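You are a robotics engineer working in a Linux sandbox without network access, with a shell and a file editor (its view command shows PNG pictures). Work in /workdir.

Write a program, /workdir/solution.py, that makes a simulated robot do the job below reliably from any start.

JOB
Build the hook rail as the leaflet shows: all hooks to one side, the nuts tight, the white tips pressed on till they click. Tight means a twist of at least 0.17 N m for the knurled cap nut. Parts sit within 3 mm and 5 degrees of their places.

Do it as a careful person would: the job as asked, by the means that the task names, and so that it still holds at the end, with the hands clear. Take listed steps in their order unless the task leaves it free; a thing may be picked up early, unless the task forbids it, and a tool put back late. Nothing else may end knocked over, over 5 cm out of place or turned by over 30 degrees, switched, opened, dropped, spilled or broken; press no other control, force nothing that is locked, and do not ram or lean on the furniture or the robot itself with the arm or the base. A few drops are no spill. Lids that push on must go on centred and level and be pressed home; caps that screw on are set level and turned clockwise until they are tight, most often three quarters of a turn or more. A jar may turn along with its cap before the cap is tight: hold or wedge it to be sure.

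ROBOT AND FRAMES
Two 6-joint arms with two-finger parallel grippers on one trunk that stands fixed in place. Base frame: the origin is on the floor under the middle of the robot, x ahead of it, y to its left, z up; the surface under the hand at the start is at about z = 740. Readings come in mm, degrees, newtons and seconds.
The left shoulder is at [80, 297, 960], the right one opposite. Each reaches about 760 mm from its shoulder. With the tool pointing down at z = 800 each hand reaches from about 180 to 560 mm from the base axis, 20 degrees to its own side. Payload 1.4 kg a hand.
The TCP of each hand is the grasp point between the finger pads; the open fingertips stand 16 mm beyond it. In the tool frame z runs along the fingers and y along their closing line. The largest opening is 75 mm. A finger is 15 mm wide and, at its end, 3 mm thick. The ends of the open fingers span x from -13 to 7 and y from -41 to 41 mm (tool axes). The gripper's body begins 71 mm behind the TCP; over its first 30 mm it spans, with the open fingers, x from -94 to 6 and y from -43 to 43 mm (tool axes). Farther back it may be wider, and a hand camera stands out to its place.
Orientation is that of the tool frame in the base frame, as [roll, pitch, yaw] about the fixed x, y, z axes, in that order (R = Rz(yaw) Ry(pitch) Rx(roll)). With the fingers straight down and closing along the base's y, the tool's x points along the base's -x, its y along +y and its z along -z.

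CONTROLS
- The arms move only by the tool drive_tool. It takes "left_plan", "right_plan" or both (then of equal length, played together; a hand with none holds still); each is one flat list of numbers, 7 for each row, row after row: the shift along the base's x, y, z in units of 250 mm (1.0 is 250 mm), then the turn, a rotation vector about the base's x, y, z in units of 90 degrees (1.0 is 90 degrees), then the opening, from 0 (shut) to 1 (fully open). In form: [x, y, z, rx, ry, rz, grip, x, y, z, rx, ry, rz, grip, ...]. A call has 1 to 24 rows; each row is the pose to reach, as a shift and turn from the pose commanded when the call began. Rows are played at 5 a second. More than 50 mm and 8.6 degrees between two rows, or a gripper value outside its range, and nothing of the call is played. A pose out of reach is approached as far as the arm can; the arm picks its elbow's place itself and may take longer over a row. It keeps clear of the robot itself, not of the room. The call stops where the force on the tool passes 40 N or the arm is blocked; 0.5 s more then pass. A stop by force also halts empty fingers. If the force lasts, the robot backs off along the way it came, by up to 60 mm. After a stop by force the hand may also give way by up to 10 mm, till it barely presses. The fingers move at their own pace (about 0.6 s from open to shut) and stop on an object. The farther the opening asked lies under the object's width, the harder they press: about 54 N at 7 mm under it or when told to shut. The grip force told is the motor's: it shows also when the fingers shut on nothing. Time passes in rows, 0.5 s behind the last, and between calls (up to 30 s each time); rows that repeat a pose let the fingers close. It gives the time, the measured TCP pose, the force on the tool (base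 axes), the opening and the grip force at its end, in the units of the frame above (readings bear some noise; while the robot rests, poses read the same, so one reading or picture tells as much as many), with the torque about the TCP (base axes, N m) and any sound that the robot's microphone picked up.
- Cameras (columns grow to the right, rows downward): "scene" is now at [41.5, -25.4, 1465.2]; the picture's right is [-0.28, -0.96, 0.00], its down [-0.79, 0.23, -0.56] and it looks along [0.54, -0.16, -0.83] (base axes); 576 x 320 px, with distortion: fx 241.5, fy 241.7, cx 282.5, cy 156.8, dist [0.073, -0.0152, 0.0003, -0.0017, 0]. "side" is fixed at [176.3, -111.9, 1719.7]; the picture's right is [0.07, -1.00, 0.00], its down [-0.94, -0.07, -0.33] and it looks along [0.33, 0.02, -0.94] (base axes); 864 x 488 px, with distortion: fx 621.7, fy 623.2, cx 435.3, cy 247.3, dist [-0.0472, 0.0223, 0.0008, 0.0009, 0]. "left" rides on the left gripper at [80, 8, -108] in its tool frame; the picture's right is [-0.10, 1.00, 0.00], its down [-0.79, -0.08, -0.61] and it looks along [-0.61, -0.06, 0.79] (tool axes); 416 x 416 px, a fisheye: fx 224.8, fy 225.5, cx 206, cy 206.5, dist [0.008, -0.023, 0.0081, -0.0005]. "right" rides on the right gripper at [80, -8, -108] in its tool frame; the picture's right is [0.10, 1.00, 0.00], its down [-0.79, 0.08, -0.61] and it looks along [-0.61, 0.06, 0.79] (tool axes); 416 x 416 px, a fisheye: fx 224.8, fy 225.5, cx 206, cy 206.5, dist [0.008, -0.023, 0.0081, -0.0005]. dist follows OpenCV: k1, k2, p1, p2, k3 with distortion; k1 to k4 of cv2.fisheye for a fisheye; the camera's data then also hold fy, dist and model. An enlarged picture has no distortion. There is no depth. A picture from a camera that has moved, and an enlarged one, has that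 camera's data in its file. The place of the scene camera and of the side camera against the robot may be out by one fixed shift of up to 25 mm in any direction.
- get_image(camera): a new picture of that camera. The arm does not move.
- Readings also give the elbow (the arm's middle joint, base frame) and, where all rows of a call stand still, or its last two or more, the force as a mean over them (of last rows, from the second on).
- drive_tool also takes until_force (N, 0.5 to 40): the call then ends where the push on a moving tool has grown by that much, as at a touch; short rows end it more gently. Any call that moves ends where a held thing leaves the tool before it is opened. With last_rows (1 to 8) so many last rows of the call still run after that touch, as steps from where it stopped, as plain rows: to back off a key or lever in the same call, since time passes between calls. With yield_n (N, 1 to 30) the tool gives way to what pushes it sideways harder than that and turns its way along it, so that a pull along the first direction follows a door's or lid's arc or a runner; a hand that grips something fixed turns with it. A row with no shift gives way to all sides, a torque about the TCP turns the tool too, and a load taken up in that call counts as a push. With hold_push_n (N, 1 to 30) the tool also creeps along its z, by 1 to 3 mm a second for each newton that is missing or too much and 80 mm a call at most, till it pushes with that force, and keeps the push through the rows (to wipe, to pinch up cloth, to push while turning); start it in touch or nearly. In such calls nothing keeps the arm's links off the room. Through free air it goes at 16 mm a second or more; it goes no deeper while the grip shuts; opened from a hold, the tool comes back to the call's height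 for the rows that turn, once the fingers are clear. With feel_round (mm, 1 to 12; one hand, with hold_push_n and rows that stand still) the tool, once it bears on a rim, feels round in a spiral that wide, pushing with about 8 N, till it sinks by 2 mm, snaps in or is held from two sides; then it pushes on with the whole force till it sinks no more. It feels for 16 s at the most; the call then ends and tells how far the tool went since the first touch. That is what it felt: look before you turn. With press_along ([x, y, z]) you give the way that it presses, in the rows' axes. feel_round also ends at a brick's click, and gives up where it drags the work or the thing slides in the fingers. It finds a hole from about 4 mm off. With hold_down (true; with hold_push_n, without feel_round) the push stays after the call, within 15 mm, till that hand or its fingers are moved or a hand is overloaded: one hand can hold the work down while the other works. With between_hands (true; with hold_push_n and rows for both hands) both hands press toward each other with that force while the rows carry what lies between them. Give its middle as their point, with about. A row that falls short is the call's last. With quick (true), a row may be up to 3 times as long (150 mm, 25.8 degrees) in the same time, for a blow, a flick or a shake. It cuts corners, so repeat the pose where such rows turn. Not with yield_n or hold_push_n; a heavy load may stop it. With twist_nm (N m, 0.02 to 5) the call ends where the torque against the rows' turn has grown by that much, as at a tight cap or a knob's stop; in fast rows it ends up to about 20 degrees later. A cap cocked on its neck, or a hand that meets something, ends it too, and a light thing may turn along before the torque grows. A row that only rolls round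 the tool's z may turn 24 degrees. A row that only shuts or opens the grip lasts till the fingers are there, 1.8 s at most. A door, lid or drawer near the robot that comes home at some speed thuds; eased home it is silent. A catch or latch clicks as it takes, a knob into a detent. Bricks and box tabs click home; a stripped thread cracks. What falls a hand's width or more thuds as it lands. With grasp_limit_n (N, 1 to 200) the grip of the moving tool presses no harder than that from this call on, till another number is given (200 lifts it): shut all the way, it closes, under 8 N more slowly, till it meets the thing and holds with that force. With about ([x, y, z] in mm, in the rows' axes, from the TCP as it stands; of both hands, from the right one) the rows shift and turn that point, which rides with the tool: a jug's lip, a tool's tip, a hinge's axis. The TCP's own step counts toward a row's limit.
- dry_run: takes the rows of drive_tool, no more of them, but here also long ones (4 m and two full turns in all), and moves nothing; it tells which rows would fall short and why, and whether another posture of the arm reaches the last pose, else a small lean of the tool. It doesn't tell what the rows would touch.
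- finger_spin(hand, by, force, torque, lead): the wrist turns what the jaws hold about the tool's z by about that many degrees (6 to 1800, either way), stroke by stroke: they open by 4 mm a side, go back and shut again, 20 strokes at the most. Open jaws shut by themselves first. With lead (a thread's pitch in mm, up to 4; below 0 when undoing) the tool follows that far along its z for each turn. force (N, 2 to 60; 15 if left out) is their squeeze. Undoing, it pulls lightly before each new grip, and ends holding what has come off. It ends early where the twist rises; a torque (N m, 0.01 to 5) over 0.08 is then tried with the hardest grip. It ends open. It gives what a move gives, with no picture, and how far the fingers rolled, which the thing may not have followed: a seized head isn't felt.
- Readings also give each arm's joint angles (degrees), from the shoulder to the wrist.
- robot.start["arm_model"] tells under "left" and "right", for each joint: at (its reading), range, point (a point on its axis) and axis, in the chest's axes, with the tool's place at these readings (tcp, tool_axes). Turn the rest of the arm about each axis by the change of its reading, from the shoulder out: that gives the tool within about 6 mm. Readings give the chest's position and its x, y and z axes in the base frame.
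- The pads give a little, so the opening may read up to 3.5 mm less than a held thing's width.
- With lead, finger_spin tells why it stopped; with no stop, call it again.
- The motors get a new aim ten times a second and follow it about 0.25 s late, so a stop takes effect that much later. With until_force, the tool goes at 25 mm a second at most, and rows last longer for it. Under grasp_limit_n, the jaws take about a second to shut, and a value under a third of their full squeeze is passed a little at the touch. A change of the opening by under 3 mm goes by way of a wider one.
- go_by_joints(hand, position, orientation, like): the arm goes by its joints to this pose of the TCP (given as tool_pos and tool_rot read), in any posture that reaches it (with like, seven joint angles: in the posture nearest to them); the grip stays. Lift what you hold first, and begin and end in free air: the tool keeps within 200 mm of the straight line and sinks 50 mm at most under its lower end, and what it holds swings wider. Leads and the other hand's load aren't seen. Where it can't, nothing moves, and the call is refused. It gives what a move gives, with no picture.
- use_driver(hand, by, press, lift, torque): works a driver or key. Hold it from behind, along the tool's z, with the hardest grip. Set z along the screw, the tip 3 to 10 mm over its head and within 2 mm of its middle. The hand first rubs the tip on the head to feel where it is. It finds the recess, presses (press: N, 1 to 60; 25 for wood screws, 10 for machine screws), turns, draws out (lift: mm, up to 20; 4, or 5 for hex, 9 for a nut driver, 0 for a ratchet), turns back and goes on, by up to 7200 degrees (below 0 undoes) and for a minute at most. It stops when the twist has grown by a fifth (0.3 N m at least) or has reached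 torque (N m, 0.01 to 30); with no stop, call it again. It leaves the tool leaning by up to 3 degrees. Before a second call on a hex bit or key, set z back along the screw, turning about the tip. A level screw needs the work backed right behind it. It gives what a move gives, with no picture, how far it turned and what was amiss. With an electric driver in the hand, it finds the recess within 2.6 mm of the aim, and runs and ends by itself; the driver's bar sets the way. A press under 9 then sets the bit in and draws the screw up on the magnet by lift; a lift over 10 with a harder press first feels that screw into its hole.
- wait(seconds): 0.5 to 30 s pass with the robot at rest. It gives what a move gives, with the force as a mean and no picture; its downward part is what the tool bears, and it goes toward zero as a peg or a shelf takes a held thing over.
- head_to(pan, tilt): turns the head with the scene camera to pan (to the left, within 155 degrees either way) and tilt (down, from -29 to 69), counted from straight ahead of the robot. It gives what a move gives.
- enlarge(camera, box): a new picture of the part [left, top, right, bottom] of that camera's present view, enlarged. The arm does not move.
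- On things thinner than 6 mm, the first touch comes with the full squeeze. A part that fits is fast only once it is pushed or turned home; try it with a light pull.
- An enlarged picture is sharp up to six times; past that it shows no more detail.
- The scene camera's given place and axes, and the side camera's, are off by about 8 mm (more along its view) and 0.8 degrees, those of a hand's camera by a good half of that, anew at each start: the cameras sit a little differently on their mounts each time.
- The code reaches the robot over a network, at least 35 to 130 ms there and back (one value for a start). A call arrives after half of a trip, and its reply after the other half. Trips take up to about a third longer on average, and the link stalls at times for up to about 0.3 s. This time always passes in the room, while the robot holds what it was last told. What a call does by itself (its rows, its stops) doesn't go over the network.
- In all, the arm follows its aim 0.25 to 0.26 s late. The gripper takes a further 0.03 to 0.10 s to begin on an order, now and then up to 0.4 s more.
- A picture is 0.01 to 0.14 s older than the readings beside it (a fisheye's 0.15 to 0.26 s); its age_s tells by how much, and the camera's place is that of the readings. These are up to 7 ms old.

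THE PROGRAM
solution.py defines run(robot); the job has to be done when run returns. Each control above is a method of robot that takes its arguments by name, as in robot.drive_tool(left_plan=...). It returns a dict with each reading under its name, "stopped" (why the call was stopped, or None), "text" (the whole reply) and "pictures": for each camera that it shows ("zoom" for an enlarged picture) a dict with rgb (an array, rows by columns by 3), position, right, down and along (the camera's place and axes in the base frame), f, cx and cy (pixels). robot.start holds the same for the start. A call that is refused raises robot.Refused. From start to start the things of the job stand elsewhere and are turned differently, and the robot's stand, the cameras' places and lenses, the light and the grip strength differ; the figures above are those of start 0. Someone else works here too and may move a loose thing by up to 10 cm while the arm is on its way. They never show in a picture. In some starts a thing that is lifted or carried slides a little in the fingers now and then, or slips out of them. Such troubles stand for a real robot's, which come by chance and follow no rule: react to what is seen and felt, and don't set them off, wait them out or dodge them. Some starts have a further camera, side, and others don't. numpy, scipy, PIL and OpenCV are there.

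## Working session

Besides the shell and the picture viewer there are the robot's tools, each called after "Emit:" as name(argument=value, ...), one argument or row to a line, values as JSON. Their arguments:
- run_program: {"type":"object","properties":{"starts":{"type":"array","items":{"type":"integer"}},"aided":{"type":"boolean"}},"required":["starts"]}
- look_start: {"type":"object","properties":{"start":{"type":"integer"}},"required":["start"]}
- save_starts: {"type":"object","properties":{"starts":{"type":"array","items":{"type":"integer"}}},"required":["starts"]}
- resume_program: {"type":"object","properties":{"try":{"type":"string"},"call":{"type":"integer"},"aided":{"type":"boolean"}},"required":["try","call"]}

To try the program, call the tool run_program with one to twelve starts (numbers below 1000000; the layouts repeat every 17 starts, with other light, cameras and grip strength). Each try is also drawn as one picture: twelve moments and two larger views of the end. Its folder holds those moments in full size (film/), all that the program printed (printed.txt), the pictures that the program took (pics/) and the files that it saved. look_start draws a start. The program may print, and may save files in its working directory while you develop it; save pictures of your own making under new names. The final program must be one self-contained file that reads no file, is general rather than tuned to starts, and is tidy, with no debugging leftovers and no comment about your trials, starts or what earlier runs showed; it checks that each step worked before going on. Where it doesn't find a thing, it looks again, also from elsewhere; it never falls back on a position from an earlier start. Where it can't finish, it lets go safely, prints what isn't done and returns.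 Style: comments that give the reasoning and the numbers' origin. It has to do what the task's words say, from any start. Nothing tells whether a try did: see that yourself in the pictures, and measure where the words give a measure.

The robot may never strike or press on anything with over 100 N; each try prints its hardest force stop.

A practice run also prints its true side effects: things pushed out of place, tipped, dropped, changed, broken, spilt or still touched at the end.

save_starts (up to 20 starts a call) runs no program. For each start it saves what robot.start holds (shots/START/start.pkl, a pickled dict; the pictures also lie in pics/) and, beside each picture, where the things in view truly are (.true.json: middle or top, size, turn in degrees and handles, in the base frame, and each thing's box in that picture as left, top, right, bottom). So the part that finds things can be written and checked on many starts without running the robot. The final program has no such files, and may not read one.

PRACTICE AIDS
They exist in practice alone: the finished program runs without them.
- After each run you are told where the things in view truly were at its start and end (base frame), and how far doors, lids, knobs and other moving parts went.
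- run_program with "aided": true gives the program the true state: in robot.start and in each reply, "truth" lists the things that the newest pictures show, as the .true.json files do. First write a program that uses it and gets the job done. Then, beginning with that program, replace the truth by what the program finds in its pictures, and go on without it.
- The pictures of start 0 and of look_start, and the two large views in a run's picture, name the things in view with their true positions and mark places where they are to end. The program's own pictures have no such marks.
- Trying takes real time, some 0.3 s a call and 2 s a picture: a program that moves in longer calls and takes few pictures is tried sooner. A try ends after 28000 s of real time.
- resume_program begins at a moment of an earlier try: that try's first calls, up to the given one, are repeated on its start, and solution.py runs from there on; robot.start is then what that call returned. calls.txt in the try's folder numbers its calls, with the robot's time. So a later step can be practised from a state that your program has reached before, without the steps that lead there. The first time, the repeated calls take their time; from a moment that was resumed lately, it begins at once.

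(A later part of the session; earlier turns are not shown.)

```bash
cd /workdir && cat src/40_arm.py
```

```text
# ---------------------------------------------------------------- one arm

class Setback(Exception):
    """A step did not work out; the caller looks again and retries."""
    attempts = 1             # how many of a step's attempts it uses up


class Missing(Setback):
    """A part is nowhere on the table."""
    attempts = 3


class Gone(Setback):
    """A part is not where it was."""


# What the readings get wrong, and by about how much (one standard deviation): six joint
# offsets, a shift of the base against the head camera's survey, a turn of the camera
# about the TCP, and the sag of shoulder, elbow and wrist at full lever.
ERROR_SIZES = np.array([0.7, 1, 1, 3, 2.5, 2.5] + [20, 20, 8] + [0.5] * 3 + [0.7, 0.5, 0.5])
FULL_OPENING = 75.0
ROWS, ROW_SHIFT, ROW_TURN = 24, 49.0, 8.55      # what drive_tool takes, with a little to spare
# The robot's own board, which hangs over the table's near edge, and the posts of arms and head
# on it. As dry_run tells, the robot lets no hand nearer to them than 13 mm, going by its readings.
BODY = Thing("body", (0, 0, 0), solids=[block((-150, 152), (-470, 470), (802, 885))] + [
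    Lathe([(55, 880), (55, 1100)], (x, y, 0)) for x, y in ((60, 300), (60, -300), (-30, 0))])
BODY_ROOM = 13.0


def joint_errors(q, errors):
    levers = np.sin(np.radians(np.cumsum(q[..., 1:4], -1)))
    extra = np.zeros(q.shape) + errors[:6]
    extra[..., 1:4] += levers * errors[12:15]
    return extra


class Arm:
    """Moves one hand in true coordinates; the calibration turns them into readings."""

    def __init__(self, robot, side):
        self.robot, self.side = robot, side
        model = robot.start["arm_model"][side]
        self.told_base = np.array([*model["point"][0][:2], model["point"][1][2]]) + robot.start["chest position"]
        self.errors = np.zeros(len(ERROR_SIZES))
        self.clicked = False
        self.note(robot.start)
        self.aim = self.read
        self.opening = FULL_OPENING
        self.lens = View(robot.start["pictures"][side])
        pos, axes = self.read
        self.mount = self.told_mount = (self.lens.pos - pos) @ axes, axes.T @ self.lens.axes
        self.sightings, self.touches, self.misfits = [], [], []
        # The part in the hand (in tool axes), the Grip on it, and how it stood on the table.
        self.load = self.hold = self.source = None

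    # -- readings and calibration

    def note(self, reply):
        self.reply = reply
        self.clicked |= any(sound in reply["text"].partition("heard")[2] for sound in ("snap", "click"))
        get = lambda name: reply[self.side + "_" + name]
        self.read = np.array(get("tool_pos")), Rotation.from_euler("xyz", get("tool_rot"), degrees=True).as_matrix()
        self.width, self.force, self.moment = get("width"), np.array(get("wrist_force")), np.array(get("moment"))

    @property
    def base(self):
        """The top of the pan axis."""
        return self.told_base + self.errors[6:9]

    def true_pose(self, q, errors):
        pos, axes = forward(q + joint_errors(q, errors))
        return pos + self.told_base + errors[6:9], axes

    def camera_pose(self, pos, axes, errors):
        axes = axes @ from_rotvec(errors[9:12])
        return pos + axes @ self.mount[0], axes @ self.mount[1]

    def joints(self, pos, axes):
        """The joint readings that put the hand truly there."""
        q = inverse(pos - self.base, axes)
        return q - joint_errors(q, self.errors)

    def slack(self, pos, axes):
        """Degrees to the nearest joint limit. The elbow counts half, since the last
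        degrees before it is stretched out add next to no reach."""
        q = self.joints(pos, axes)
        room = np.minimum(q - JOINT_LOW, JOINT_HIGH - q)
        return (room * [1, 1, 0.5, 1, 1, 1]).min(-1)

    def to_reading(self, pos, axes):
        q = self.joints(pos, axes)
        q[..., 2] = np.maximum(q[..., 2], FOREARM_KINK + 3)      # out of reach: the nearest posture
        (read, read_axes), (true, true_axes) = forward(q), self.true_pose(q, self.errors)
        return pos + read + self.told_base - true, read_axes @ np.swapaxes(true_axes, -1, -2) @ axes

    def to_true(self, pos, axes):
        return self.true_pose(inverse(pos - self.told_base, axes), self.errors)

    @property
    def pose(self):
        return self.to_true(*self.read)

    @property
    def goal(self):
        return self.to_true(*self.aim)

    # -- motion

    def play(self, poses, opening=None, **options):
        """Drive through these true poses, a row each; tells why the call stopped."""
        if opening is not None:
            self.opening = float(np.clip(opening, 0, FULL_OPENING))
        way, longer = [self.aim], 3 if options.get("quick") else 1
        for end in zip(*self.to_reading(np.array([p for p, _ in poses]), np.array([a for _, a in poses]))):
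            way += between(way[-1], end, ROW_SHIFT * longer, ROW_TURN * longer)
        for first in range(0, len(way) - 1, ROWS):
            pos, axes = (np.array(column) for column in zip(*way[first:first + ROWS + 1]))
            rows = np.c_[(pos[1:] - pos[0]) / 250, to_rotvec(axes[1:] @ axes[0].T) / 90,
                         np.full(len(pos) - 1, self.opening / FULL_OPENING)]
            self.note(self.robot.drive_tool(**{self.side + "_plan": rows.ravel().tolist()}, **options))
            # A row that falls short ends the call too, but only the reply's text tells of that.
            stopped = self.reply["stopped"] or "out of reach" in self.reply["text"] and "a row fell short"
            self.aim = pos[-1], axes[-1]
            if stopped:
                # After a touch the aim stays on the rows' line; after other stops it is the reading.
                along = np.linspace(pos[:-1], pos[1:], 20, axis=1).reshape(-1, 3)
                nearest = norm(along - self.read[0]).argmin()
                self.aim = (along[nearest], axes[nearest // 20 + 1]) if "row's line" in stopped else self.read
                log_stop(self, stopped)
            if self.load and (self.width < 2 or stopped and "left the tool" in stopped):
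                lost, self.load = self.load, None
                raise Setback("a %s has slipped out of the hand" % lost.sort)
            if stopped:
                return stopped
        return None

    def line(self, pos, axes=None, step=30.0, origin=None):
        """Poses along the straight way to there, from the present aim if no origin is given."""
        origin = origin or self.goal
        return between(origin, (pos, origin[1] if axes is None else axes), step, 7.0)

    def arc(self, origin, target, step=35.0):
        """Poses that go round the pan axis, while reach, height and attitude change evenly."""
        ends = []
        for pos, axes in (origin, target):
            yaw, roll, pitch = Rotation.from_matrix(axes @ DOWN).as_euler("ZXY", degrees=True)
            bearing = heading(pos - self.base)
            ends.append([bearing, norm((pos - self.base)[:2]), pos[2], wrap(yaw - bearing), -pitch, roll])
        start, change = np.array(ends[0]), np.subtract(ends[1], ends[0])
        length = norm(change[:3] * [np.radians(max(ends[0][1], ends[1][1])), 1, 1])
        swing = norm(np.array([change[0] + change[3], change[4], change[5]]))
        count = int(np.ceil(max(length / step, swing / 7.0))) + 2
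        speed = np.minimum(np.minimum(np.arange(count), np.arange(count)[::-1]) * 0.4 + 0.35, 1.0)
        bearing, out, z, yaw, tilt, roll = (start + np.outer(np.cumsum(speed) / speed.sum(), change)).T
        points = self.base * [1, 1, 0] + flat(bearing) * out[:, None] + UP * z[:, None]
        return list(zip(points, attitude(bearing + yaw, tilt, roll)))

    def swing(self, origin, target):
        """Poses along which each joint turns evenly, so that none can meet its end on the way."""
        first, last = self.joints(*origin), self.joints(*target)
        steps = np.linspace(first, last, int(np.abs(last - first).max() / 3.5) + 2)[1:]
        return list(zip(*self.true_pose(steps, self.errors)))

    def move(self, pos, axes=None, step=30.0, **options):
        return self.play(self.line(pos, axes, step), **options)

    def settle(self, pos, axes):
        """Come to rest there. Friction and gear play leave the hand up to 2 mm behind,
        half of it unseen by the readings; a dying spiral leaves it within 0.4 mm."""
        spiral = [(pos + flat(120.0 * k) * 4.5 * 0.79 ** k, turn(2, (-0.79) ** k) @ axes) for k in range(10)]
        if self.play(self.line(pos, axes) + spiral + [(pos, axes)]):
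            raise Setback("the %s hand was stopped on its way" % self.side)
        # What is left is partly chance, and partly sag or a wrong idea of the robot's aim.
        miss, swing = self.read[0] - self.aim[0], to_rotvec(self.read[1] @ self.aim[1].T)
        share = 0.3 if norm(miss) < 3 and norm(swing) < 1 else 0.9
        self.aim = self.aim[0] + share * miss, from_rotvec(share * swing) @ self.aim[1]
        log("  settle", miss, swing)

    def lower(self, depth, force=5):
        """Straight down by at most `depth`, until something is touched."""
        return self.move(self.goal[0] - depth * UP, step=4.0, until_force=force)

    def grip(self, opening, **options):
        self.play([self.goal], opening=opening, **options)

    # -- its camera

    def place(self, view):
        """Give a hand camera's picture the true pose of its camera."""
        if view.joints is None:
            axes = view.axes @ self.told_mount[1].T
            view.joints = inverse(view.pos - axes @ self.told_mount[0] - self.told_base, axes)
        view.tool = self.true_pose(view.joints, self.errors)
        view.pos, view.axes = self.camera_pose(*view.tool, self.errors)
        return view

    def wide_view(self):
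        return self.place(View(self.robot.get_image(camera=self.side)["pictures"][self.side]))

    def close_view(self, points, margin):
        """An enlarged picture of these points and that many mm around them."""
        self.lens.pos, self.lens.axes = self.camera_pose(*self.pose, self.errors)
        around = margin * np.array([[1, 0, 0], [-1, 0, 0], [0, 1, 0], [0, -1, 0]]) @ self.lens.axes.T
        box = self.lens.box((np.atleast_2d(points)[:, None] + around).reshape(-1, 3), self.lens.size[0] / 6)
        return self.place(View(self.robot.enlarge(camera=self.side, box=box)["pictures"]["zoom"]))

    def fingers_in(self, view):
        return Thing("fingers", *view.tool, fingers(self.width, 80))

    def sees(self, point):
        """Whether the point is in the camera's field, and not behind the hand."""
        self.lens.pos, self.lens.axes = self.camera_pose(*self.pose, self.errors)
        ray = np.linspace(point, self.lens.pos, 80)
        hand = Thing("fingers", *self.pose, fingers(self.width, 87) + [block((-94, 6), (-43, 43), (-101, -71))])
        return self.lens.shows(self.lens.pixels(point), 18) and hand.gap(ray).min() > 5

    def find_fingers(self):
        """The camera sits up to 10 mm off its told place; the open fingertips tell the true one."""
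        ends = np.array([[7, -40, 6], [7, 40, 6]])
        view = self.close_view(self.pose[0] + ends @ self.pose[1].T, 22)
        guess = Thing("fingers", *view.tool, fingers(FULL_OPENING, 22))
        nearer = unit(view.pos - guess.pos)
        found = max((search(view, guess.at(guess.pos + mm * nearer), 14, grain=0.5, level=False)
                     for mm in range(-12, 13, 3)), key=lambda trial: trial.match)
        found = refine([view], found, [4, 4, 4, 0.4, 0.4, 0.4], prior=guess)
        log("fingers", self.side, (found.pos - guess.pos) @ guess.axes, found.match)
        views = [self.close_view(found.world(end), 20) for end in ends]
        found = refine(views, found, [4, 4, 4, 0.4, 0.4, 0.4], prior=guess)
        log("fingers", self.side, (found.pos - guess.pos) @ guess.axes, to_rotvec(guess.axes.T @ found.axes), found.match)
        show(views[0], [found], "fingers")
        show(views[1], [found], "fingers")
        if found.match > 0.3:
            self.mount = (view.pos - found.pos) @ found.axes, found.axes.T @ view.axes
        return found.match > 0.3

    def sight(self, view, point, spot, doubt):
        """Remember that the view shows this spot of the plate at that point, to within `doubt` degrees."""
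        self.sightings.append((view.joints, (point - view.pos) @ view.axes, spot, doubt))

    def touch_table(self):
        """Feel for the table with the fingertips, from 12 mm over it. The joints' friction
        can pass for a touch, so one counts only where a second push gets no farther."""
        start, last = self.goal[0], None
        for _ in range(4):
            if not self.lower(self.goal[0][2] - start[2] + 24):
                break
            log("table", self.pose[0], self.force)
            if last and last[0][2] - self.read[0][2] < 1.5:
                self.touches.append(inverse(last[0] - self.told_base, last[1]))
                break
            last = self.read
        self.move(start + 18 * UP)

    def calibrate(self, plate, play):
        """Find the errors with which all sightings agree, and the plate's pose, which may differ
        from the given one by about `play` mm and 0.7 times as many degrees. A single picture tells
        a direction well and a distance badly, hence the twentyfold doubt along the line of sight."""
        joints, seen, spots, doubts = (np.array(column) for column in zip(*self.sightings))
        rays, count = unit(seen), len(ERROR_SIZES)
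        moved = lambda x: plate.at(plate.pos + play * x[:3] * [1, 1, 0.7], turn(2, 0.7 * play * x[3]) @ plate.axes)

        def misses(x):
            errors = x[:count] * ERROR_SIZES
            pos, axes = self.camera_pose(*self.true_pose(joints, errors), errors)
            miss = np.einsum("ni,nij->nj", moved(x[count:]).world(spots) - pos, axes) - seen
            miss = (miss - 0.95 * (miss * rays).sum(1)[:, None] * rays) / (np.radians(doubts) * norm(seen))[:, None]
            pos, axes = self.true_pose(np.reshape(self.touches, (-1, 6)), errors)
            over_table = pos[:, 2] + (axes[:, 2] @ PAD.T).min(1) - TABLE
            return np.r_[(miss / (1 + (norm(miss)[:, None] / 3) ** 2) ** 0.25).ravel(), over_table / 0.5, x]

        fit = least_squares(misses, np.r_[self.errors / ERROR_SIZES, np.zeros(4)])
        self.errors = fit.x[:count] * ERROR_SIZES
        self.misfits = norm(fit.fun[:seen.size].reshape(-1, 3))
        return moved(fit.x[count:])

    # -- room for the hand

    @functools.cache
    def shape(self, opening):
        """The hand's solids in tool axes, from the task's figures and side views of it."""
        roots = [Hull([(x, side * (opening / 2 + y), FINGERTIP - back)
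                       for back, far, thick in ((25, -27, 7.5), (70, -75, 22), (87, -94, 22))
                       for x in (7, far) for y in (0, thick)]) for side in (-1, 1)]
        corners = np.array([(x, y, z) for x in (-14, 14) for y in (-14, 14) for z in (-26, 2)])
        camera = Hull(corners @ self.told_mount[1].T + self.told_mount[0])
        strut, body = block((-20, 80), (-15, 15), (-125, -111)), block((-94, 8), (-45, 45), (-101, -71))
        return fingers(opening, 25) + roots + [camera, strut, body, block((-76, -12), (-32, 32), (-200, -101))]

    def clearance(self, poses, opening, things, load=None):
        """The least gap in mm that hand and load leave at these poses to these things, or have to spare at the robot's body."""
        pos, axes = np.array([p for p, _ in poses]), np.array([a for _, a in poses])
        hand = Thing("hand", (0, 0, 0), solids=self.shape(opening))
        corners = np.concatenate([solid.corners for solid in hand.solids] + ([load.skin] if load else []))
        # The motor of the wrist's yaw stands 100 mm forward of the wrist and doesn't roll with the hand.
        q = self.joints(pos, axes)
        motor = 75 * (turn(2, q[:, 0]) @ turn(1, q[:, 1:4].sum(1) - 180))[:, :, 0] - axes @ WRIST_TO_TCP

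        def gap(thing, pos, axes):
            if thing.gap(pos).min() > 300:
                return 100
            skin = thing.skin[None] - pos[:, None]
            return min(thing.gap(pos[:, None] + corners @ axes.transpose(0, 2, 1)).min(), thing.gap(pos + motor).min() - 42,
                       hand.gap((skin @ axes)[norm(skin) < 230]).min(initial=100))

        return min([gap(BODY, *self.to_reading(pos, axes)) - BODY_ROOM] + [gap(thing, pos, axes) for thing in things])
```

```bash
cd /workdir && cat src/50_plan.py
```

```text
# ---------------------------------------------------------------- choosing a grip

# Where a part is held: its width between the pads, and how far over its foot the
# fingertips end (on a hook's hub clear of the saddle, on the bar a little under it).
HOLDS = {"spacer": (20, 3), "nut": (22, 5), "tip": (15, 3), "hook": (20, 10), "prong": (7, 27), "bar": (30, -3),
         "lying spacer": (20, 2.5), "lying nut": (22, 3), "lying tip": (15, 2.5),
         "spacer ends": (16, 2.5), "nut ends": (22, 3), "tip ends": (16, 2.5),
         "left-lying hook": (38, 15.5), "right-lying hook": (38, 15.5),
         "upturned nut": (22, 8), "upturned tip": (15, 4), "upturned hook": (21.5, 6),
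         "flat bar": (30, 2.5), "bar on edge": (6, 14)}
SIDE_ROOM = 7.0                      # between an open finger and the part
TILTS = (0, 5, 10, -10, 15, 20, -20, 25, 30, -30, 35, 40, -40, -42, 44, 48, 52, 56, 60)
HOVER = 45.0                         # how far a hand draws back from its work
MARGINS = (2.5, 1.3, 0.3)            # between the hand and other things: as a rule, and at a pinch
ROOMY = 9.0                          # a gap that covers all doubt about their places


class Grip:
    """The tool's pose in a part's frame. Tilting the hand about its closing line adds up
    to 200 mm of reach and leaves the pads flat on the part's upright sides."""

    def __init__(self, hold, tilt, turned=0.0, roll=0.0, along=0.0):
        self.hold, self.tilt, self.turned, self.roll = hold, tilt, turned, roll
        self.width, low = HOLDS[hold]
        self.opening = self.width + 2 * SIDE_ROOM
        self.axes = attitude(turned, tilt, roll)
        askew = abs(wrap(turned, 180)) * (hold == "hook")
        if hold == "hook" and not askew:         # a tilted pad's corner fits into the saddle's notch
            low -= 0.09 * abs(tilt)
        if hold == "flat bar":                   # the higher finger of a rolled hand has to reach its side too
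            low -= 15 * np.tan(np.radians(abs(roll)))
        # The pad's lowest 4 mm go over the part's middle; beside that they would squeeze it out.
        pad = PAD @ self.axes.T
        lowest = pad[:, 2].min()
        self.pinch = PRONG * (hold == "prong") + [0, along, low + 3]
        self.pos = (self.pinch - pad[pad[:, 2] < lowest + 4].mean(0)) * [1, 1, 0] + UP * (low - lowest)
        self.cost = 2 * abs(tilt) + 4 * abs(roll) + abs(along) + askew + 60 * (hold in ("prong", "flat bar"))
        if hold == "bar on edge":
            self.axes = turn(1, -90) @ self.axes
            self.pos, self.pinch = (turn(1, -90) @ (point - 15 * UP) + 3 * UP for point in (self.pos, self.pinch))

    def like(self, other):
        return (self.hold, self.turned) == (other.hold, other.turned) and abs(self.tilt - other.tilt) < 8

    def on(self, part):
        return part.world(self.pos), part.axes @ self.axes


def grips(kind, most, any_way=False):
    """The ways to hold a part with at most that tilt, the best first.
    With `any_way`, also those that serve only to move it."""
    tilts = [tilt for tilt in TILTS if abs(tilt) <= most]
    if kind in ROUND:
        found = [Grip(kind, tilt) for tilt in tilts]
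    elif kind == "bar":      # across its middle, where it hangs level
        found = [Grip(kind, tilt, turned, roll) for tilt in range(-30, 21, 5) for turned in (-90, 90)
                 for roll in (0, -4, 4, -8, 8, -12, 12, -16, 16)]
    elif kind == "fallen bar":       # near enough to its middle that the pads keep it from swinging down
        found = [Grip(hold, tilt, turned, roll, along) for hold, most in (("bar", 15), ("flat bar", 25), ("bar on edge", 30))
                 for tilt in (-20, -10, 0, 10, 20) for turned in (-90, 90)
                 for roll in range(-most, most + 1, 5) for along in range(-60, 61, 20)]
    else:
        found = [Grip(kind, tilt, turned) for tilt in tilts for turned in (0, 180)]
    if kind == "hook":       # the fingers have to pass either side of its arm
        found += [Grip(kind, tilt, side + askew) for tilt in tilts if abs(tilt) <= min(most - 10, 30)
                  for side in (0, 180) for askew in (-15, 15, -30, 30)]
        found += [Grip("prong", tilt, turned) for tilt in tilts for turned in range(0, 360, 15) if any_way]
    if kind.startswith("lying") and any_way:
        found += [Grip(kind.split()[-1] + " ends", tilt, turned) for tilt in tilts for turned in (-90, 90)]
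    return sorted(found, key=lambda grip: grip.cost)


def turning_over(kind):
    """How far to turn a fallen part about its closing line, and the grips that allow it. The table
    leaves the hand 52 degrees one way and 44 the other. 75 bring a part well past its tipping point, 96 a hook off its back."""
    swing, tilts = (96, [52]) if kind == "upturned hook" else (75, [35, 40, 45])
    return turn(1, -swing), [Grip(kind, tilt, 180) for tilt in tilts]


def drawn_back(pose, distance):
    """Straight up, and a little back for a tilted hand, which has less reach higher up."""
    pos, axes = pose
    return pos + distance * (UP - 0.3 * axes[..., 2] * [1, 1, 0]), axes


class Workplace:
    """Where everything is, and how a hand gets about between it."""

    def __init__(self):
        self.plate = self.leaflet = self.map = None
        self.loose = []          # parts on the table, the bar among them
        self.doubtful = []       # guesses at things on the table that need a close look
        self.fitted = []         # parts on the rail
        self.blocks = []
        self.margin = MARGINS[0]
        self.failures = []       # grips that have failed, each with where the part stood

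    def on_plate(self, thing):
        return thing.carried_by(self.plate.pos, self.plate.axes)

    def move_plate(self, plate):
        own = [part.seen_from(self.plate.pos, self.plate.axes) for part in self.fitted]
        self.plate = plate
        self.fitted = [self.on_plate(part) for part in own]

    def wanted(self, kind):
        """How many parts of this kind the rail still lacks."""
        return (1 if kind == "bar" else len(STUD_PLACES)) - sum(part.kind == kind for part in self.fitted)

    def things(self, but=None):
        things = [self.plate, self.leaflet] + self.fitted + self.loose + self.doubtful + self.blocks
        return [thing for thing in things if thing is not None and thing is not but]

    def room_round(self, arm, grip, place, but):
        """How many mm the open hand has to spare round a part at that place, and on its way in.
        It has none if the fingers would shut on a neighbour as well."""
        pose, things = grip.on(place), self.things(but)
        if arm.clearance([pose], grip.width, things) < self.margin:
            return 0
        if place.sort == "hook":             # the rest of it is in the way too; a fallen one's rod lies low
            rest = HOOK_BODY if grip.hold == "prong" else HOOK_ARM if grip.hold == "hook" else place.solids[:2]
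            things.append(Thing("rest", place.pos, place.axes, rest))
        heights = [(pose[0] + solid.corners @ pose[1].T)[:, 2].min() - TABLE for solid in arm.shape(grip.opening)]
        if min(heights[:2]) < min(self.margin, 1.5) or min(heights[2:]) < 4:         # the first two solids are the fingers' ends
            return 0
        return arm.clearance([drawn_back(pose, mm) for mm in (0, 15, HOVER)], grip.opening, things)

    def best_place(self, arm, grip, places, but, limit=np.inf):
        """Of these (cost, place) pairs the cheapest that this grip can serve, with its cost.
        A round part that stands upright is given the yaw that suits the hand."""
        model = places[0][1]
        swings = turn(2, np.arange(-180, 180, 10) if model.kind in ROUND and model.axes[2, 2] > 0.9 else [0])
        extra = np.repeat([cost for cost, _ in places], len(swings))
        pos = np.repeat([place.pos for _, place in places], len(swings), 0)
        axes = np.concatenate([swings @ place.axes for _, place in places])
        pose = pos + axes @ grip.pos, axes @ grip.axes
        slack = np.minimum(arm.slack(*pose), arm.slack(*drawn_back(pose, HOVER)))
        aslant = np.abs(wrap(heading(pose[1][..., 1]) - 90 - heading(pos - arm.base)))
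        costs = extra + 0.1 * aslant + np.maximum(aslant - 75, 0) + 150 / np.maximum(slack, 1)
        best = limit, None
        for i in np.argsort(costs)[:400]:
            if slack[i] > 2 * self.margin and costs[i] < best[0]:
                place = model.at(pos[i], axes[i])
                room = self.room_round(arm, grip, place, but)
                cost = costs[i] + 3 * max(ROOMY - room, 0)
                if room > self.margin and cost < best[0]:
                    best = cost, place
        return best

    def transfer(self, arm, part, targets, choices):
        """The best of these grips with which the arm can move the part to one of the
        (cost, place) targets: the grip and the part's poses before and after, or None."""
        best_cost, best = np.inf, None
        for grip in choices:
            if grip.cost >= best_cost or not targets:
                break
            # A grip that has failed here once is less welcome, one that has twice not at all.
            failed = sum(grip.like(other) and norm(part.pos - pos) < 12 for other, pos in self.failures)
            cost = grip.cost + 25 * failed if failed < 2 else np.inf
            taking, start = self.best_place(arm, grip, [(cost, part)], part, best_cost)
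            if start:
                leaving, end = self.best_place(arm, grip, targets, part, best_cost - taking)
                if end:
                    best_cost, best = taking + leaving, (grip, start, end)
        return best

    def open_table(self, but=None):
        """Points all over the table, and how much room there is round each."""
        x, y = np.meshgrid(np.arange(260.0, 640, 20), np.arange(-660.0, 400, 20))
        points = np.c_[x.ravel(), y.ravel(), np.full(x.size, TABLE)]
        gaps = [thing.gap(points + 5 * UP) for thing in self.things(but)]
        return points, np.min([self.map.bare(points) + 10] + gaps, 0)

    def free_spots(self, part, arm, lean=None):
        """(cost, place) pairs on the table where the part lies well for this arm, or is
        to be left at that lean. The more room the better. A hook is wanted as it will sit,
        and a fallen part where the hand can tip it up."""
        points, room = self.open_table(but=part)
        reach = norm((points - arm.base)[:, :2])
        costs = np.maximum(70 - room, 0) + 0.15 * np.maximum(np.abs(reach - 350) - 50, 0)
        costs += 0.03 * (norm(points - part.pos) + norm(points - self.plate.pos))
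        costs += 50 * (norm(points - part.pos) < 40) * (lean is None)        # its present place has not served
        shape = part.at((0, 0, 0), np.eye(3) if lean is None else lean)
        shape = shape.at(-UP * shape.skin[:, 2].min() * (lean is not None))
        swings = np.arange(-180, 180, 20) if part.kind not in ROUND or lean is not None else np.zeros(1)
        yaws = turn(2, self.plate.yaw + 180 + swings)
        tipping = turning_over(part.kind)[1] if part.kind in RESTS and lean is None else []
        chosen, spots = [], []
        for i in np.argsort(costs):
            if room[i] > 32 and 200 < reach[i] < 500 and all(norm(points[i] - points[k]) > 35 for k in chosen):
                chosen.append(i)
                # How much room it has, whichever way it is turned; a hook that tips over needs its whole length.
                skins = points[i] + shape.skin[::4] @ yaws.transpose(0, 2, 1)
                gaps = [thing.gap(skins).min(1) for thing in self.things(but=part) if thing.gap(points[i]) < 100]
                good = np.min(gaps + [self.map.bare(skins * [1, 1, 0] + TABLE * UP).min(1)], 0) > 12
                good &= lean is None or part.sort != "hook" or room[i] > 55
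                if tipping:
                    slacks = np.array([arm.slack(points[i] + yaws @ grip.pos, yaws @ grip.axes) for grip in tipping])
                    good &= slacks.max(0) > 12
                    good[good] = [self.room_round(arm, tipping[k], shape.carried_by(points[i], axes), part) > self.margin
                                  for k, axes in zip(slacks.argmax(0)[good], yaws[good])]
                spots += [(costs[i] + abs(swing) * (part.kind == "hook"), shape.carried_by(points[i], axes))
                          for swing, axes in zip(swings[good], yaws[good])]
        return spots

    def rest_spots(self, bar):
        """(cost, place) pairs for a fallen bar on its rest: flat, or leaning so that it drops flat there."""
        spots = []
        for lean, along in itertools.product((0, -15, 15, 65, 115), (0, -30, 30)):
            leaning = bar.at((0, 0, 0), turn(1, lean))
            edge = leaning.skin[leaning.skin[:, 2].argmin()]
            side = np.sign(edge[0] - leaning.world(3 * UP)[0])
            place = leaning.at([15 * side - edge[0], along, -edge[2]])
            spots.append((abs(lean) / 3 + abs(along) / 3, place.carried_by(self.blocks[0].pos, self.blocks[0].axes)))
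        return spots

    def shoving(self, arm, part):
        """The hand's poses before and after it slides the part into the open with the back of its shut
        fingers, and the part's shift; None if there is no way. Leaning over it, they get under the board too."""
        def behind(shift, axes, height):
            """The fingers that high over the table, and 3 mm short of the part."""
            pos = (middle - axes @ [-2, 0, FINGERTIP]) * [1, 1, 0] + UP * (TABLE + height - (ends.skin @ axes[2]).min())
            return next(pos for pos in pos - np.outer(range(120), unit(shift)) if ends.at(pos, axes).gap(part.skin).min() > 3)

        middle, others = part.skin.mean(0), self.things(but=part)
        ends = Thing("fingers", (0, 0, 0), solids=fingers(0, 60))
        points, room = self.open_table(but=part)
        shifts = (points - middle) * [1, 1, 0]
        costs = np.where((room > 25) & (np.abs(norm(shifts) - 80) < 45), norm(shifts) - np.minimum(room, 60), np.inf)
        for height, shift in itertools.product((5, 9), shifts[np.argsort(costs)[:np.isfinite(costs).sum()]]):
            trail = part.skin[::3] + np.linspace(0.15 * shift, shift, 12)[:, None] + UP
            if min(thing.gap(trail).min() for thing in others) < 0:
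                continue
            for lean, tilt, side in itertools.product((0, 25, 40, 45, 50), (0, 25), (-1, 1)):
                # The hand rights itself on the way, which lifts the wrist over the rail.
                first, last = (attitude(heading(shift) + 90 * side, tilt, angle * side) for angle in (lean, lean / 2))
                start, end = (behind(shift, first, height), first), (behind(shift, last, 5) + shift, last)
                poses = [(start[0] - mm * first[:, 2], first) for mm in (60, 30, 0)] + between(start, end, 15, 7)
                if min(arm.slack(*pose) for pose in poses) > 5 and arm.clearance(poses, 0, others) > 0:
                    return start, end, shift
        return None

    def vantage(self, arm, point, height, aside, side=0):
        """Two poses, that far to either side, from which the open hand looks down on this point
        of the table from about that high, if it can `side` degrees round it; None if there are none."""
        things, screens = self.things(), (BODY.at(arm.base - arm.told_base), self.leaflet)
        ways = itertools.product(TILTS, range(-90, 91, 30), (0, 40, 80))
        for tilt, swing, ahead in sorted(ways, key=lambda way: abs(way[0]) + abs(way[1] - side) / 2 + way[2] / 4):
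            axes = attitude(heading(point - arm.base) + swing, tilt)
            pos = point - (height + FINGERTIP) * axes[:, 2] - ahead * axes[:, 0]
            poses = [(pos + mm * axes[:, 1], axes) for mm in (aside, -aside)]
            sight = np.linspace(point + 15 * UP, pos + axes @ arm.mount[0], 30)
            if (min(arm.slack(*pose) for pose in poses) > 4 and pos[2] > TABLE + 55
                    and arm.clearance(poses, FULL_OPENING, things) > 15
                    and all(thing.gap(sight).min() > 8 for thing in screens if thing)):
                return poses
        return None

    def route(self, arm, target):
        """Poses from the hand's aim to the target: up, clear of the board, across and down."""
        def in_the_open(pose, height, pull):
            pos, axes = drawn_back(pose, max(TABLE + height - pose[0][2], 0))
            inward = unit((arm.base - pos) * [1, 1, 0])
            above = next((pos + mm * inward for mm in range(0, 200, 10) if arm.slack(pos + mm * inward, axes) > 4), pos)
            pos = above + inward * min(pull, max(norm((above - arm.base)[:2]) - 380, 0))
            if abs(pos[1]) < 520 and pos[2] < 1000:          # by the board
                pos[0] = max(pos[0], 300)
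            pos = next((end for end in np.linspace(pos, above, 11) if arm.slack(end, axes) > 4), above)
            return (above, axes), (pos, axes)

        def safety(poses):
            slack = min(arm.slack(*pose) for pose in poses)
            return min(arm.clearance(poses, arm.opening, things, arm.load), 10 + 10 * slack)

        things, routes = self.things(), []
        detours = (70, 0), (115, 0), (115, 70), (170, 70), (170, 200), (280, 200)
        for (height, pull), across in itertools.product(detours, (arm.arc, arm.swing)):
            corners = [arm.goal, *in_the_open(arm.goal, height, pull), *in_the_open(target, height, pull)[::-1], target]
            poses = []
            for leg, (origin, end) in enumerate(zip(corners, corners[1:])):
                if leg == 2:
                    poses += across(origin, end)
                elif norm(end[0] - origin[0]) > 1:
                    poses += arm.line(*end, step=25.0, origin=origin)
            routes.append((safety(poses[:-1] or poses), poses))
            if routes[-1][0] > 10:
                break
        best, poses = max(routes, key=lambda route: route[0])
        log("  route", len(routes), best)
        if best < 0 and best < safety([arm.goal]) - 2:       # from a tight spot, the hand has to get out
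            raise Setback("the %s hand has no clear way" % arm.side)
        return poses
```

```bash
cd /workdir && cat src/60_job.py
```

```text
# ---------------------------------------------------------------- knowing where things are

# Hand poses for the calibration: stud, yaw against the arm's own direction, tilt, and the
# TCP's height over the stud. They differ in each wrist joint, to tell the errors apart.
TEST_POSES = dict(right=[(2, 0, 0, 90), (3, 0, 0, 35), (3, 70, 5, 45), (2, -60, 5, 45), (1, 0, 30, 40),
                         (0, 0, 22, 35), (2, 0, -10, 40)],
                  left=[(0, 0, 15, 110), (0, 35, 25, 50), (0, -20, 35, 40), (0, -55, 5, 45), (0, 10, 0, 35)])
# Where the fingertips feel for the table: bearing and distance from the arm's base, and tilt.
TOUCH_SPOTS = dict(right=[(45, 430, 0), (20, 230, 0), (-30, 400, 0), (-15, 570, 35)],
                   left=[(-15, 430, 0), (-35, 280, 0), (-5, 550, 35)])
STUD_SPOT = 50.0 * UP        # in the stud's bright thread, which is what a fit goes by
# Where a hand looks for a missing part, each picture showing 150 mm all round: first
# along the board, which hides that strip from the head, then all over the table.
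BY_BOARD = [(210, y) for y in (-300, -80, 140, 360, -520)]
SWEEP = (BY_BOARD + [(210, -740)] + [(420, y) for y in (-740, -520, -300, -80, 140, 360)]
         + [(630, y) for y in (400, 230, 10, -210, -430, -650)])
# The rest under the bar: two blocks and the batten between them.
BAR_REST = [block((-26, 26), (y - 8, y + 8), (-14, 0)) for y in (-85, 85)] + [block((-9, 9), (-85, 85), (-14, -9))]


class Eyes(Workplace):
    """Finds things with the head camera and the hands' cameras."""

    def __init__(self, robot):
        super().__init__()
        self.robot = robot
        self.right, self.left = Arm(robot, "right"), Arm(robot, "left")
        self.head_error = None
        self.sides = itertools.cycle((0, 0, 60, 0, -60))      # so that a second close look differs from the first

    def travel(self, arm, target, opening=None):
        """Go there, with the other arm out of the way."""
        self.park(self.left if arm is self.right else self.right)
        if arm.play(self.route(arm, target), opening=opening):
            raise Setback("the %s hand was stopped on its way" % arm.side)

    def park(self, arm):
        """Out to its own side, clear of the other arm and of the head camera's view."""
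        outward = 85.0 * np.sign(arm.base[1])
        target = arm.base * [1, 1, 0] + flat(outward) * 290 + UP * 1020, attitude(outward, 12)
        if norm(arm.goal[0] - target[0]) > 60:
            if arm.play(self.route(arm, target) if self.plate else arm.arc(arm.goal, target)):
                raise Setback("the %s hand was stopped on its way" % arm.side)

    def head_map(self):
        self.park(self.left)
        self.park(self.right)
        self.robot.head_to(pan=-12 + next(self.sides) / 12, tilt=60)          # at the middle of the tiles
        lens = View(self.robot.get_image(camera="scene")["pictures"]["scene"])
        boxes = [lens.box(np.array([(x, y, z) for x in xs for y in ys for z in (TABLE, TABLE + 20)]), 96)
                 for xs in TILE_XS for ys in TILE_YS]
        tiles = [View(self.robot.enlarge(camera="scene", box=box)["pictures"]["zoom"]) for box in boxes]
        if self.head_error is None:
            plate = Survey(tiles).strip("plate", 62, TABLE)
            if plate is None:
                raise Setback("the wall plate is not in sight")
            self.head_error = plate.pos[2] - TABLE
        for tile in tiles:
            tile.pos = tile.pos - UP * self.head_error
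        return Survey(tiles)

    def survey(self):
        """Bring the list of things up to date with the head camera."""
        self.map, first = self.head_map(), self.plate is None
        level = lambda thing, height: thing.at(self.map.ground(self.map.view.pixels(thing.pos), height))
        if first:
            plate = self.map.strip("plate", 62, TABLE)
            if plate is None:
                raise Setback("the wall plate is not in sight")
            self.plate = level(plate, TABLE)
        else:
            found = self.map.follow(self.plate, self.fitted)
            log("follow", found.pos - self.plate.pos, found.yaw - self.plate.yaw, found.match)
            # The hand's own sightings are the more exact, unless the plate has been moved since.
            if norm(found.world(STUD_PLACES) - self.plate.world(STUD_PLACES)).max() > 6:
                self.move_plate(found.at(np.r_[found.pos[:2], self.plate.pos[2]]))
        self.leaflet = self.map.leaflet() or self.leaflet
        self.forget(lambda part: part.sort == "bar")
        bar = self.wanted("bar") and self.map.strip("bar", 33, BAR_LIES)
        if bar:
            self.blocks = self.blocks or [Thing("rest", level(bar, BAR_LIES).pos, bar.axes, BAR_REST)]
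            on_rest = (np.abs(level(bar, BAR_LIES).seen_from(self.blocks[0].pos, self.blocks[0].axes).pos) < (26, 80, 9)).all()
            bar = level(bar, BAR_LIES) if first or on_rest and bar.match > 0.75 else None
        if self.wanted("bar") and self.blocks and not bar:
            between_both = self.plate.at((self.plate.pos + self.blocks[0].pos) / 2)
            bar = self.map.fallen_bar(between_both, [self.plate] + self.fitted + self.blocks)
        self.loose += [bar] if bar else []
        # At first all parts stand upright; one that turns up later may have fallen.
        for guess in map(self.map.part, self.strangers(self.map)):
            (self.loose if first and guess.match > 0.45 else self.doubtful).append(guess)
        log("survey", self.right.reply["time_s"], " ".join("%s %.0f %.0f," % (p.kind, *p.pos[:2]) for p in sorted(self.loose, key=lambda p: p.kind)), "doubtful", " ".join("%s %.0f %.0f," % (p.kind, *p.pos[:2]) for p in self.doubtful), self.plate.pos)
        show(self.map.view, self.things(), "map")

    def forget(self, test):
        self.loose = [part for part in self.loose if not test(part)]
        self.doubtful = [part for part in self.doubtful if not test(part)]

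    def strangers(self, scene, cover=()):
        """The patches in this map that no known thing accounts for. Parts that have gone are forgotten."""
        parts = [part for part in self.loose + self.doubtful if part.sort != "bar"
                 and scene.view.shows(scene.view.pixels(part.skin)).all()]
        known = [thing for thing in self.things() if thing not in parts] + list(cover)
        rest = scene.grey & ~silhouette(scene.view, known)
        for part in parts:
            # Pictures of different cameras disagree by up to 10 mm. What is hidden stays on the list.
            seen = scene.overlay(rest, part, 12)
            if max(seen.match, scene.overlay(scene.grey, part, 0).match) < 0.2:
                log("gone", part.kind, part.pos)
                self.forget(lambda other: other is part)
            else:
                known.append(seen)
        return scene.blobs(known)

    def viewpoint(self, point, height, aside):
        """An arm that can look at this point of the table, and its poses for that."""
        side = next(self.sides)
        for arm in sorted((self.right, self.left), key=lambda arm: norm(point - arm.base) + 150 * (arm is self.left)):
            poses = self.vantage(arm, point, height, aside, side)
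            if poses:
                return arm, poses
        return None, []

    def cover(self, arm, view, point, but=None):
        """What may hide something at that point in this view."""
        return [arm.fingers_in(view)] + [other for other in self.things(but) if other.kind != "plate"
                                         and other.gap(np.array([point, view.pos])).min() < 120]

    def examine(self, guess):
        """Have a close look at a doubtful thing, and put what lies there on the list of parts."""
        if guess.sort == "bar":          # only the head camera shows all of it
            self.survey()
            return
        point = guess.skin.mean(0) * [1, 1, 0] + TABLE * UP
        arm, poses = self.viewpoint(point, 60, 25)
        views = []
        for pose in poses:
            self.travel(arm, pose, opening=FULL_OPENING)
            arm.settle(*pose)
            views.append(arm.close_view(point + 10 * UP, 55))
        self.forget(lambda part: part is guess)
        log("== examine", guess.kind, point, arm and arm.side, self.right.reply["time_s"])
        if not views:
            return
        scene = Survey(views[:1], point[:2] - 130, point[:2] + 130)
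        self.forget(lambda part: part in self.doubtful and norm((part.skin.mean(0) - point)[:2]) < 25)
        for _ in range(3):               # parts that touch make one patch
            near = [patch for patch in self.strangers(scene, [arm.fingers_in(views[0])])
                    if norm((scene.ground(patch, TABLE + 10) - point)[:, :2]).min() < 25]
            covers = [[thing for thing in self.cover(arm, view, point) if thing not in self.doubtful] for view in views]
            part = near and scene.recognise(max(near, key=len), views, covers)
            log("  found", len(near), part and part.kind, part and part.pos, part and part.yaw)
            show(views[0], [part] if part else [], "id")
            show(views[1], [part] if part else [], "id")
            if not part:
                break
            self.forget(lambda other: other.sort != "bar" and part.gap(other.skin).min() < -2)
            self.loose.append(part)

    def known_parts(self):
        """The parts on the table, once all doubts are cleared up."""
        while self.doubtful:
            self.examine(self.doubtful[0])
        return self.loose

    def scan(self, x, y):
        """Look round this point of the table for things that are not on the lists."""
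        point = np.array([x, y, TABLE])
        arm, poses = self.viewpoint(point, 130, 0)
        if poses:
            self.travel(arm, poses[0], opening=FULL_OPENING)
            arm.settle(*poses[0])
            view = arm.wide_view()
            scene = Survey([view], point[:2] - 170, point[:2] + 170)
            self.doubtful += map(scene.part, self.strangers(scene, [arm.fingers_in(view)]))
            log("== sweep", point, arm.side, [(p.kind, p.pos.round()) for p in self.doubtful])
            show(scene.view, self.things(), "map")

    def take_stock(self, sort):
        """Look about until a part of this sort is known."""
        def found():
            return any(part.sort == sort for part in self.known_parts())

        def mistaken(parts):
            for part in parts:
                if not found() and part in self.loose and part.sort != "bar":
                    self.examine(part)
            return found()

        if found():
            return
        # From afar one kind can pass for another, most often a nut that mirrors a lamp for a tip.
        surplus = [part for part in self.loose
                   if sum(other.sort == part.sort for other in self.loose) > self.wanted(part.sort)]
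        if mistaken(surplus + [part for part in self.loose if (sort, part.kind) == ("nut", "tip") and part not in surplus]):
            return
        self.survey()
        for point in SWEEP:
            if not found() and sort != "bar":
                self.scan(*point)
        if not mistaken(self.loose[:] if sort != "bar" else []):
            raise Missing("no %s is to be found" % sort)

    def look(self, arm, thing, reach, spread, turns=(0,), but=None, level=True, cover=()):
        """Find the thing in an enlarged picture, within `reach` mm of where it is expected."""
        view = arm.close_view(thing.skin, reach + 4)
        cover = [*cover, *self.cover(arm, view, thing.pos, but)]
        found = best_fit(view, thing, reach, spread, turns, cover, level)
        show(view, [found], thing.kind, cover)
        return found

    def sight_part(self, arm, part, reach, spread, turns=0, **options):
        """Like look, for any part; the bar is too long for one picture."""
        if part.sort == "bar":
            leaning = np.array([0, 0, 1, 1.5, 2]) * (part.kind == "fallen bar")
            return self.look_along(arm, part, reach, [*spread + leaning, 1.0], **options)
        if part.kind in ROUND:
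            return self.look(arm, part, reach, spread + [0], **options)
        return self.look(arm, part, reach, spread + [3], range(-turns, turns + 1, 2), **options)

    def look_along(self, arm, bar, reach, spread, but=None, level=True):
        """Find the bar from pictures of each hole in sight."""
        spots = [spot for spot in bar.world(STUD_PLACES + 6 * UP) if arm.sees(spot)]
        if not spots:
            return bar.at(bar.pos)
        spots.sort(key=lambda spot: norm(spot - arm.lens.pos))
        views = [arm.close_view(spot, reach + 20) for spot in spots]
        cover = [arm.fingers_in(views[0])]
        rough = search(views[0], bar, reach, grain=0.5, cover=cover, level=level)
        # The nearest picture places one hole; the others turn the bar about that hole:
        # on the table about the upright, in the hand about the closing line.
        pivot = rough.pos + spots[0] - bar.pos
        swings = from_rotvec(np.outer(np.arange(-6, 6.1, 0.5), UP / 2 if level else bar.axes[:, 0]))
        trials = [rough.at(pivot + swing @ (rough.pos - pivot), swing @ rough.axes) for swing in swings]
        if len(views) > 1:
            rough = max(trials, key=lambda trial: sum(search(view, trial, 0.8, cover=cover, level=False).match
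                                                      for view in views[1:]))
        found = refine(views, refine(views, rough, spread, cover=cover), spread, cover=cover, prior=bar)
        found.view = views[0]
        for view in views:
            show(view, [found], bar.kind, cover)
        return found

    def calibrate(self, arm):
        """Look at the studs from several sides, and work out from that where the hand truly is.
        The right hand also improves on the plate's place; the left goes by that."""
        play = 2.4 if arm is self.right else 0.15
        surveyed, arm.sightings, arm.touches = self.plate, [], []
        arm.errors = np.r_[np.zeros(6), self.right.errors[6:9] * (arm is self.left), np.zeros(6)]
        # The black fingertips show best against bare wood, which there is beside the plate.
        for bearing in (-25, -50, 0, 25):
            pose = arm.base * [1, 1, 0] + flat(bearing) * 280 + UP * (TABLE + 170), attitude(bearing)
            self.travel(arm, pose, opening=FULL_OPENING)
            if arm.find_fingers():
                break
        else:
            raise Setback("the %s camera does not show its fingers" % arm.side)
        for index, yaw, tilt, height in TEST_POSES[arm.side]:
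            pos = self.plate.world(STUD_PLACES[index]) + UP * (STUD_TOP + height)
            outward = unit((pos - arm.base) * [1, 1, 0])
            axes = attitude(heading(outward) + yaw, tilt)
            poses = [(pos - mm * outward, axes) for mm in range(0 if arm.sightings else 60, 300, 10)]
            pose = next((pose for pose in poses if arm.slack(*pose) > 12
                         and arm.clearance([pose], FULL_OPENING, self.things()) > 15), None)
            if pose is None:
                continue
            self.travel(arm, pose, opening=FULL_OPENING)
            arm.settle(*pose)
            if not arm.sightings:
                # The studs are all alike, so first the plate's ends have to tell which is which.
                view = arm.wide_view()
                rough = search(view, self.plate, 70, range(-6, 7, 2), grain=1.5, step=3, cover=[arm.fingers_in(view)])
                show(view, [rough], "plate")
                for spot in STUD_PLACES[[0, 3]] + STUD_SPOT:
                    arm.sight(view, rough.world(spot), spot, 1.5)
                self.move_plate(arm.calibrate(surveyed, play))
            for place in STUD_PLACES:
                stud = Thing("stud", self.plate.world(place))
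                if arm.sees(stud.world(STUD_SPOT)):
                    found = self.look(arm, stud, 14, [3, 3, 1, 2, 2, 0])
                    if found.match > 0.35:
                        arm.sight(found.view, found.world(STUD_SPOT), place + STUD_SPOT, 0.12)
            self.move_plate(arm.calibrate(surveyed, play))
        log("cal", arm.side, arm.misfits)
        # Sightings that agree miss by under 4 times their doubt.
        if np.sum(np.less(arm.misfits[2:], 4)) < max(len(arm.misfits) / 2 - 1, len(TEST_POSES[arm.side]) - 2):
            raise Setback("the %s hand's looks at the studs disagree" % arm.side)
        # The studs stand in one line and leave open how the table leans about it.
        points, room = self.open_table()
        for bearing, reach, tilt in TOUCH_SPOTS[arm.side]:
            costs = norm((points - arm.base - flat(bearing) * reach)[:, :2]) + 5 * np.maximum(50 - room, 0)
            for point in points[np.argsort(costs)[:30]]:
                pose = point + UP * (FINGERTIP + 12), attitude(heading(point - arm.base), tilt)
                if (arm.slack(*drawn_back(pose, 30)) > 5
                        and arm.clearance([(pose[0] - 12 * UP, pose[1])], 10, self.things()) > 20):
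                    self.travel(arm, pose, opening=10)
                    arm.touch_table()
                    break
        self.move_plate(arm.calibrate(surveyed, play))
        log("cal", arm.errors, self.plate.pos, arm.misfits)
```

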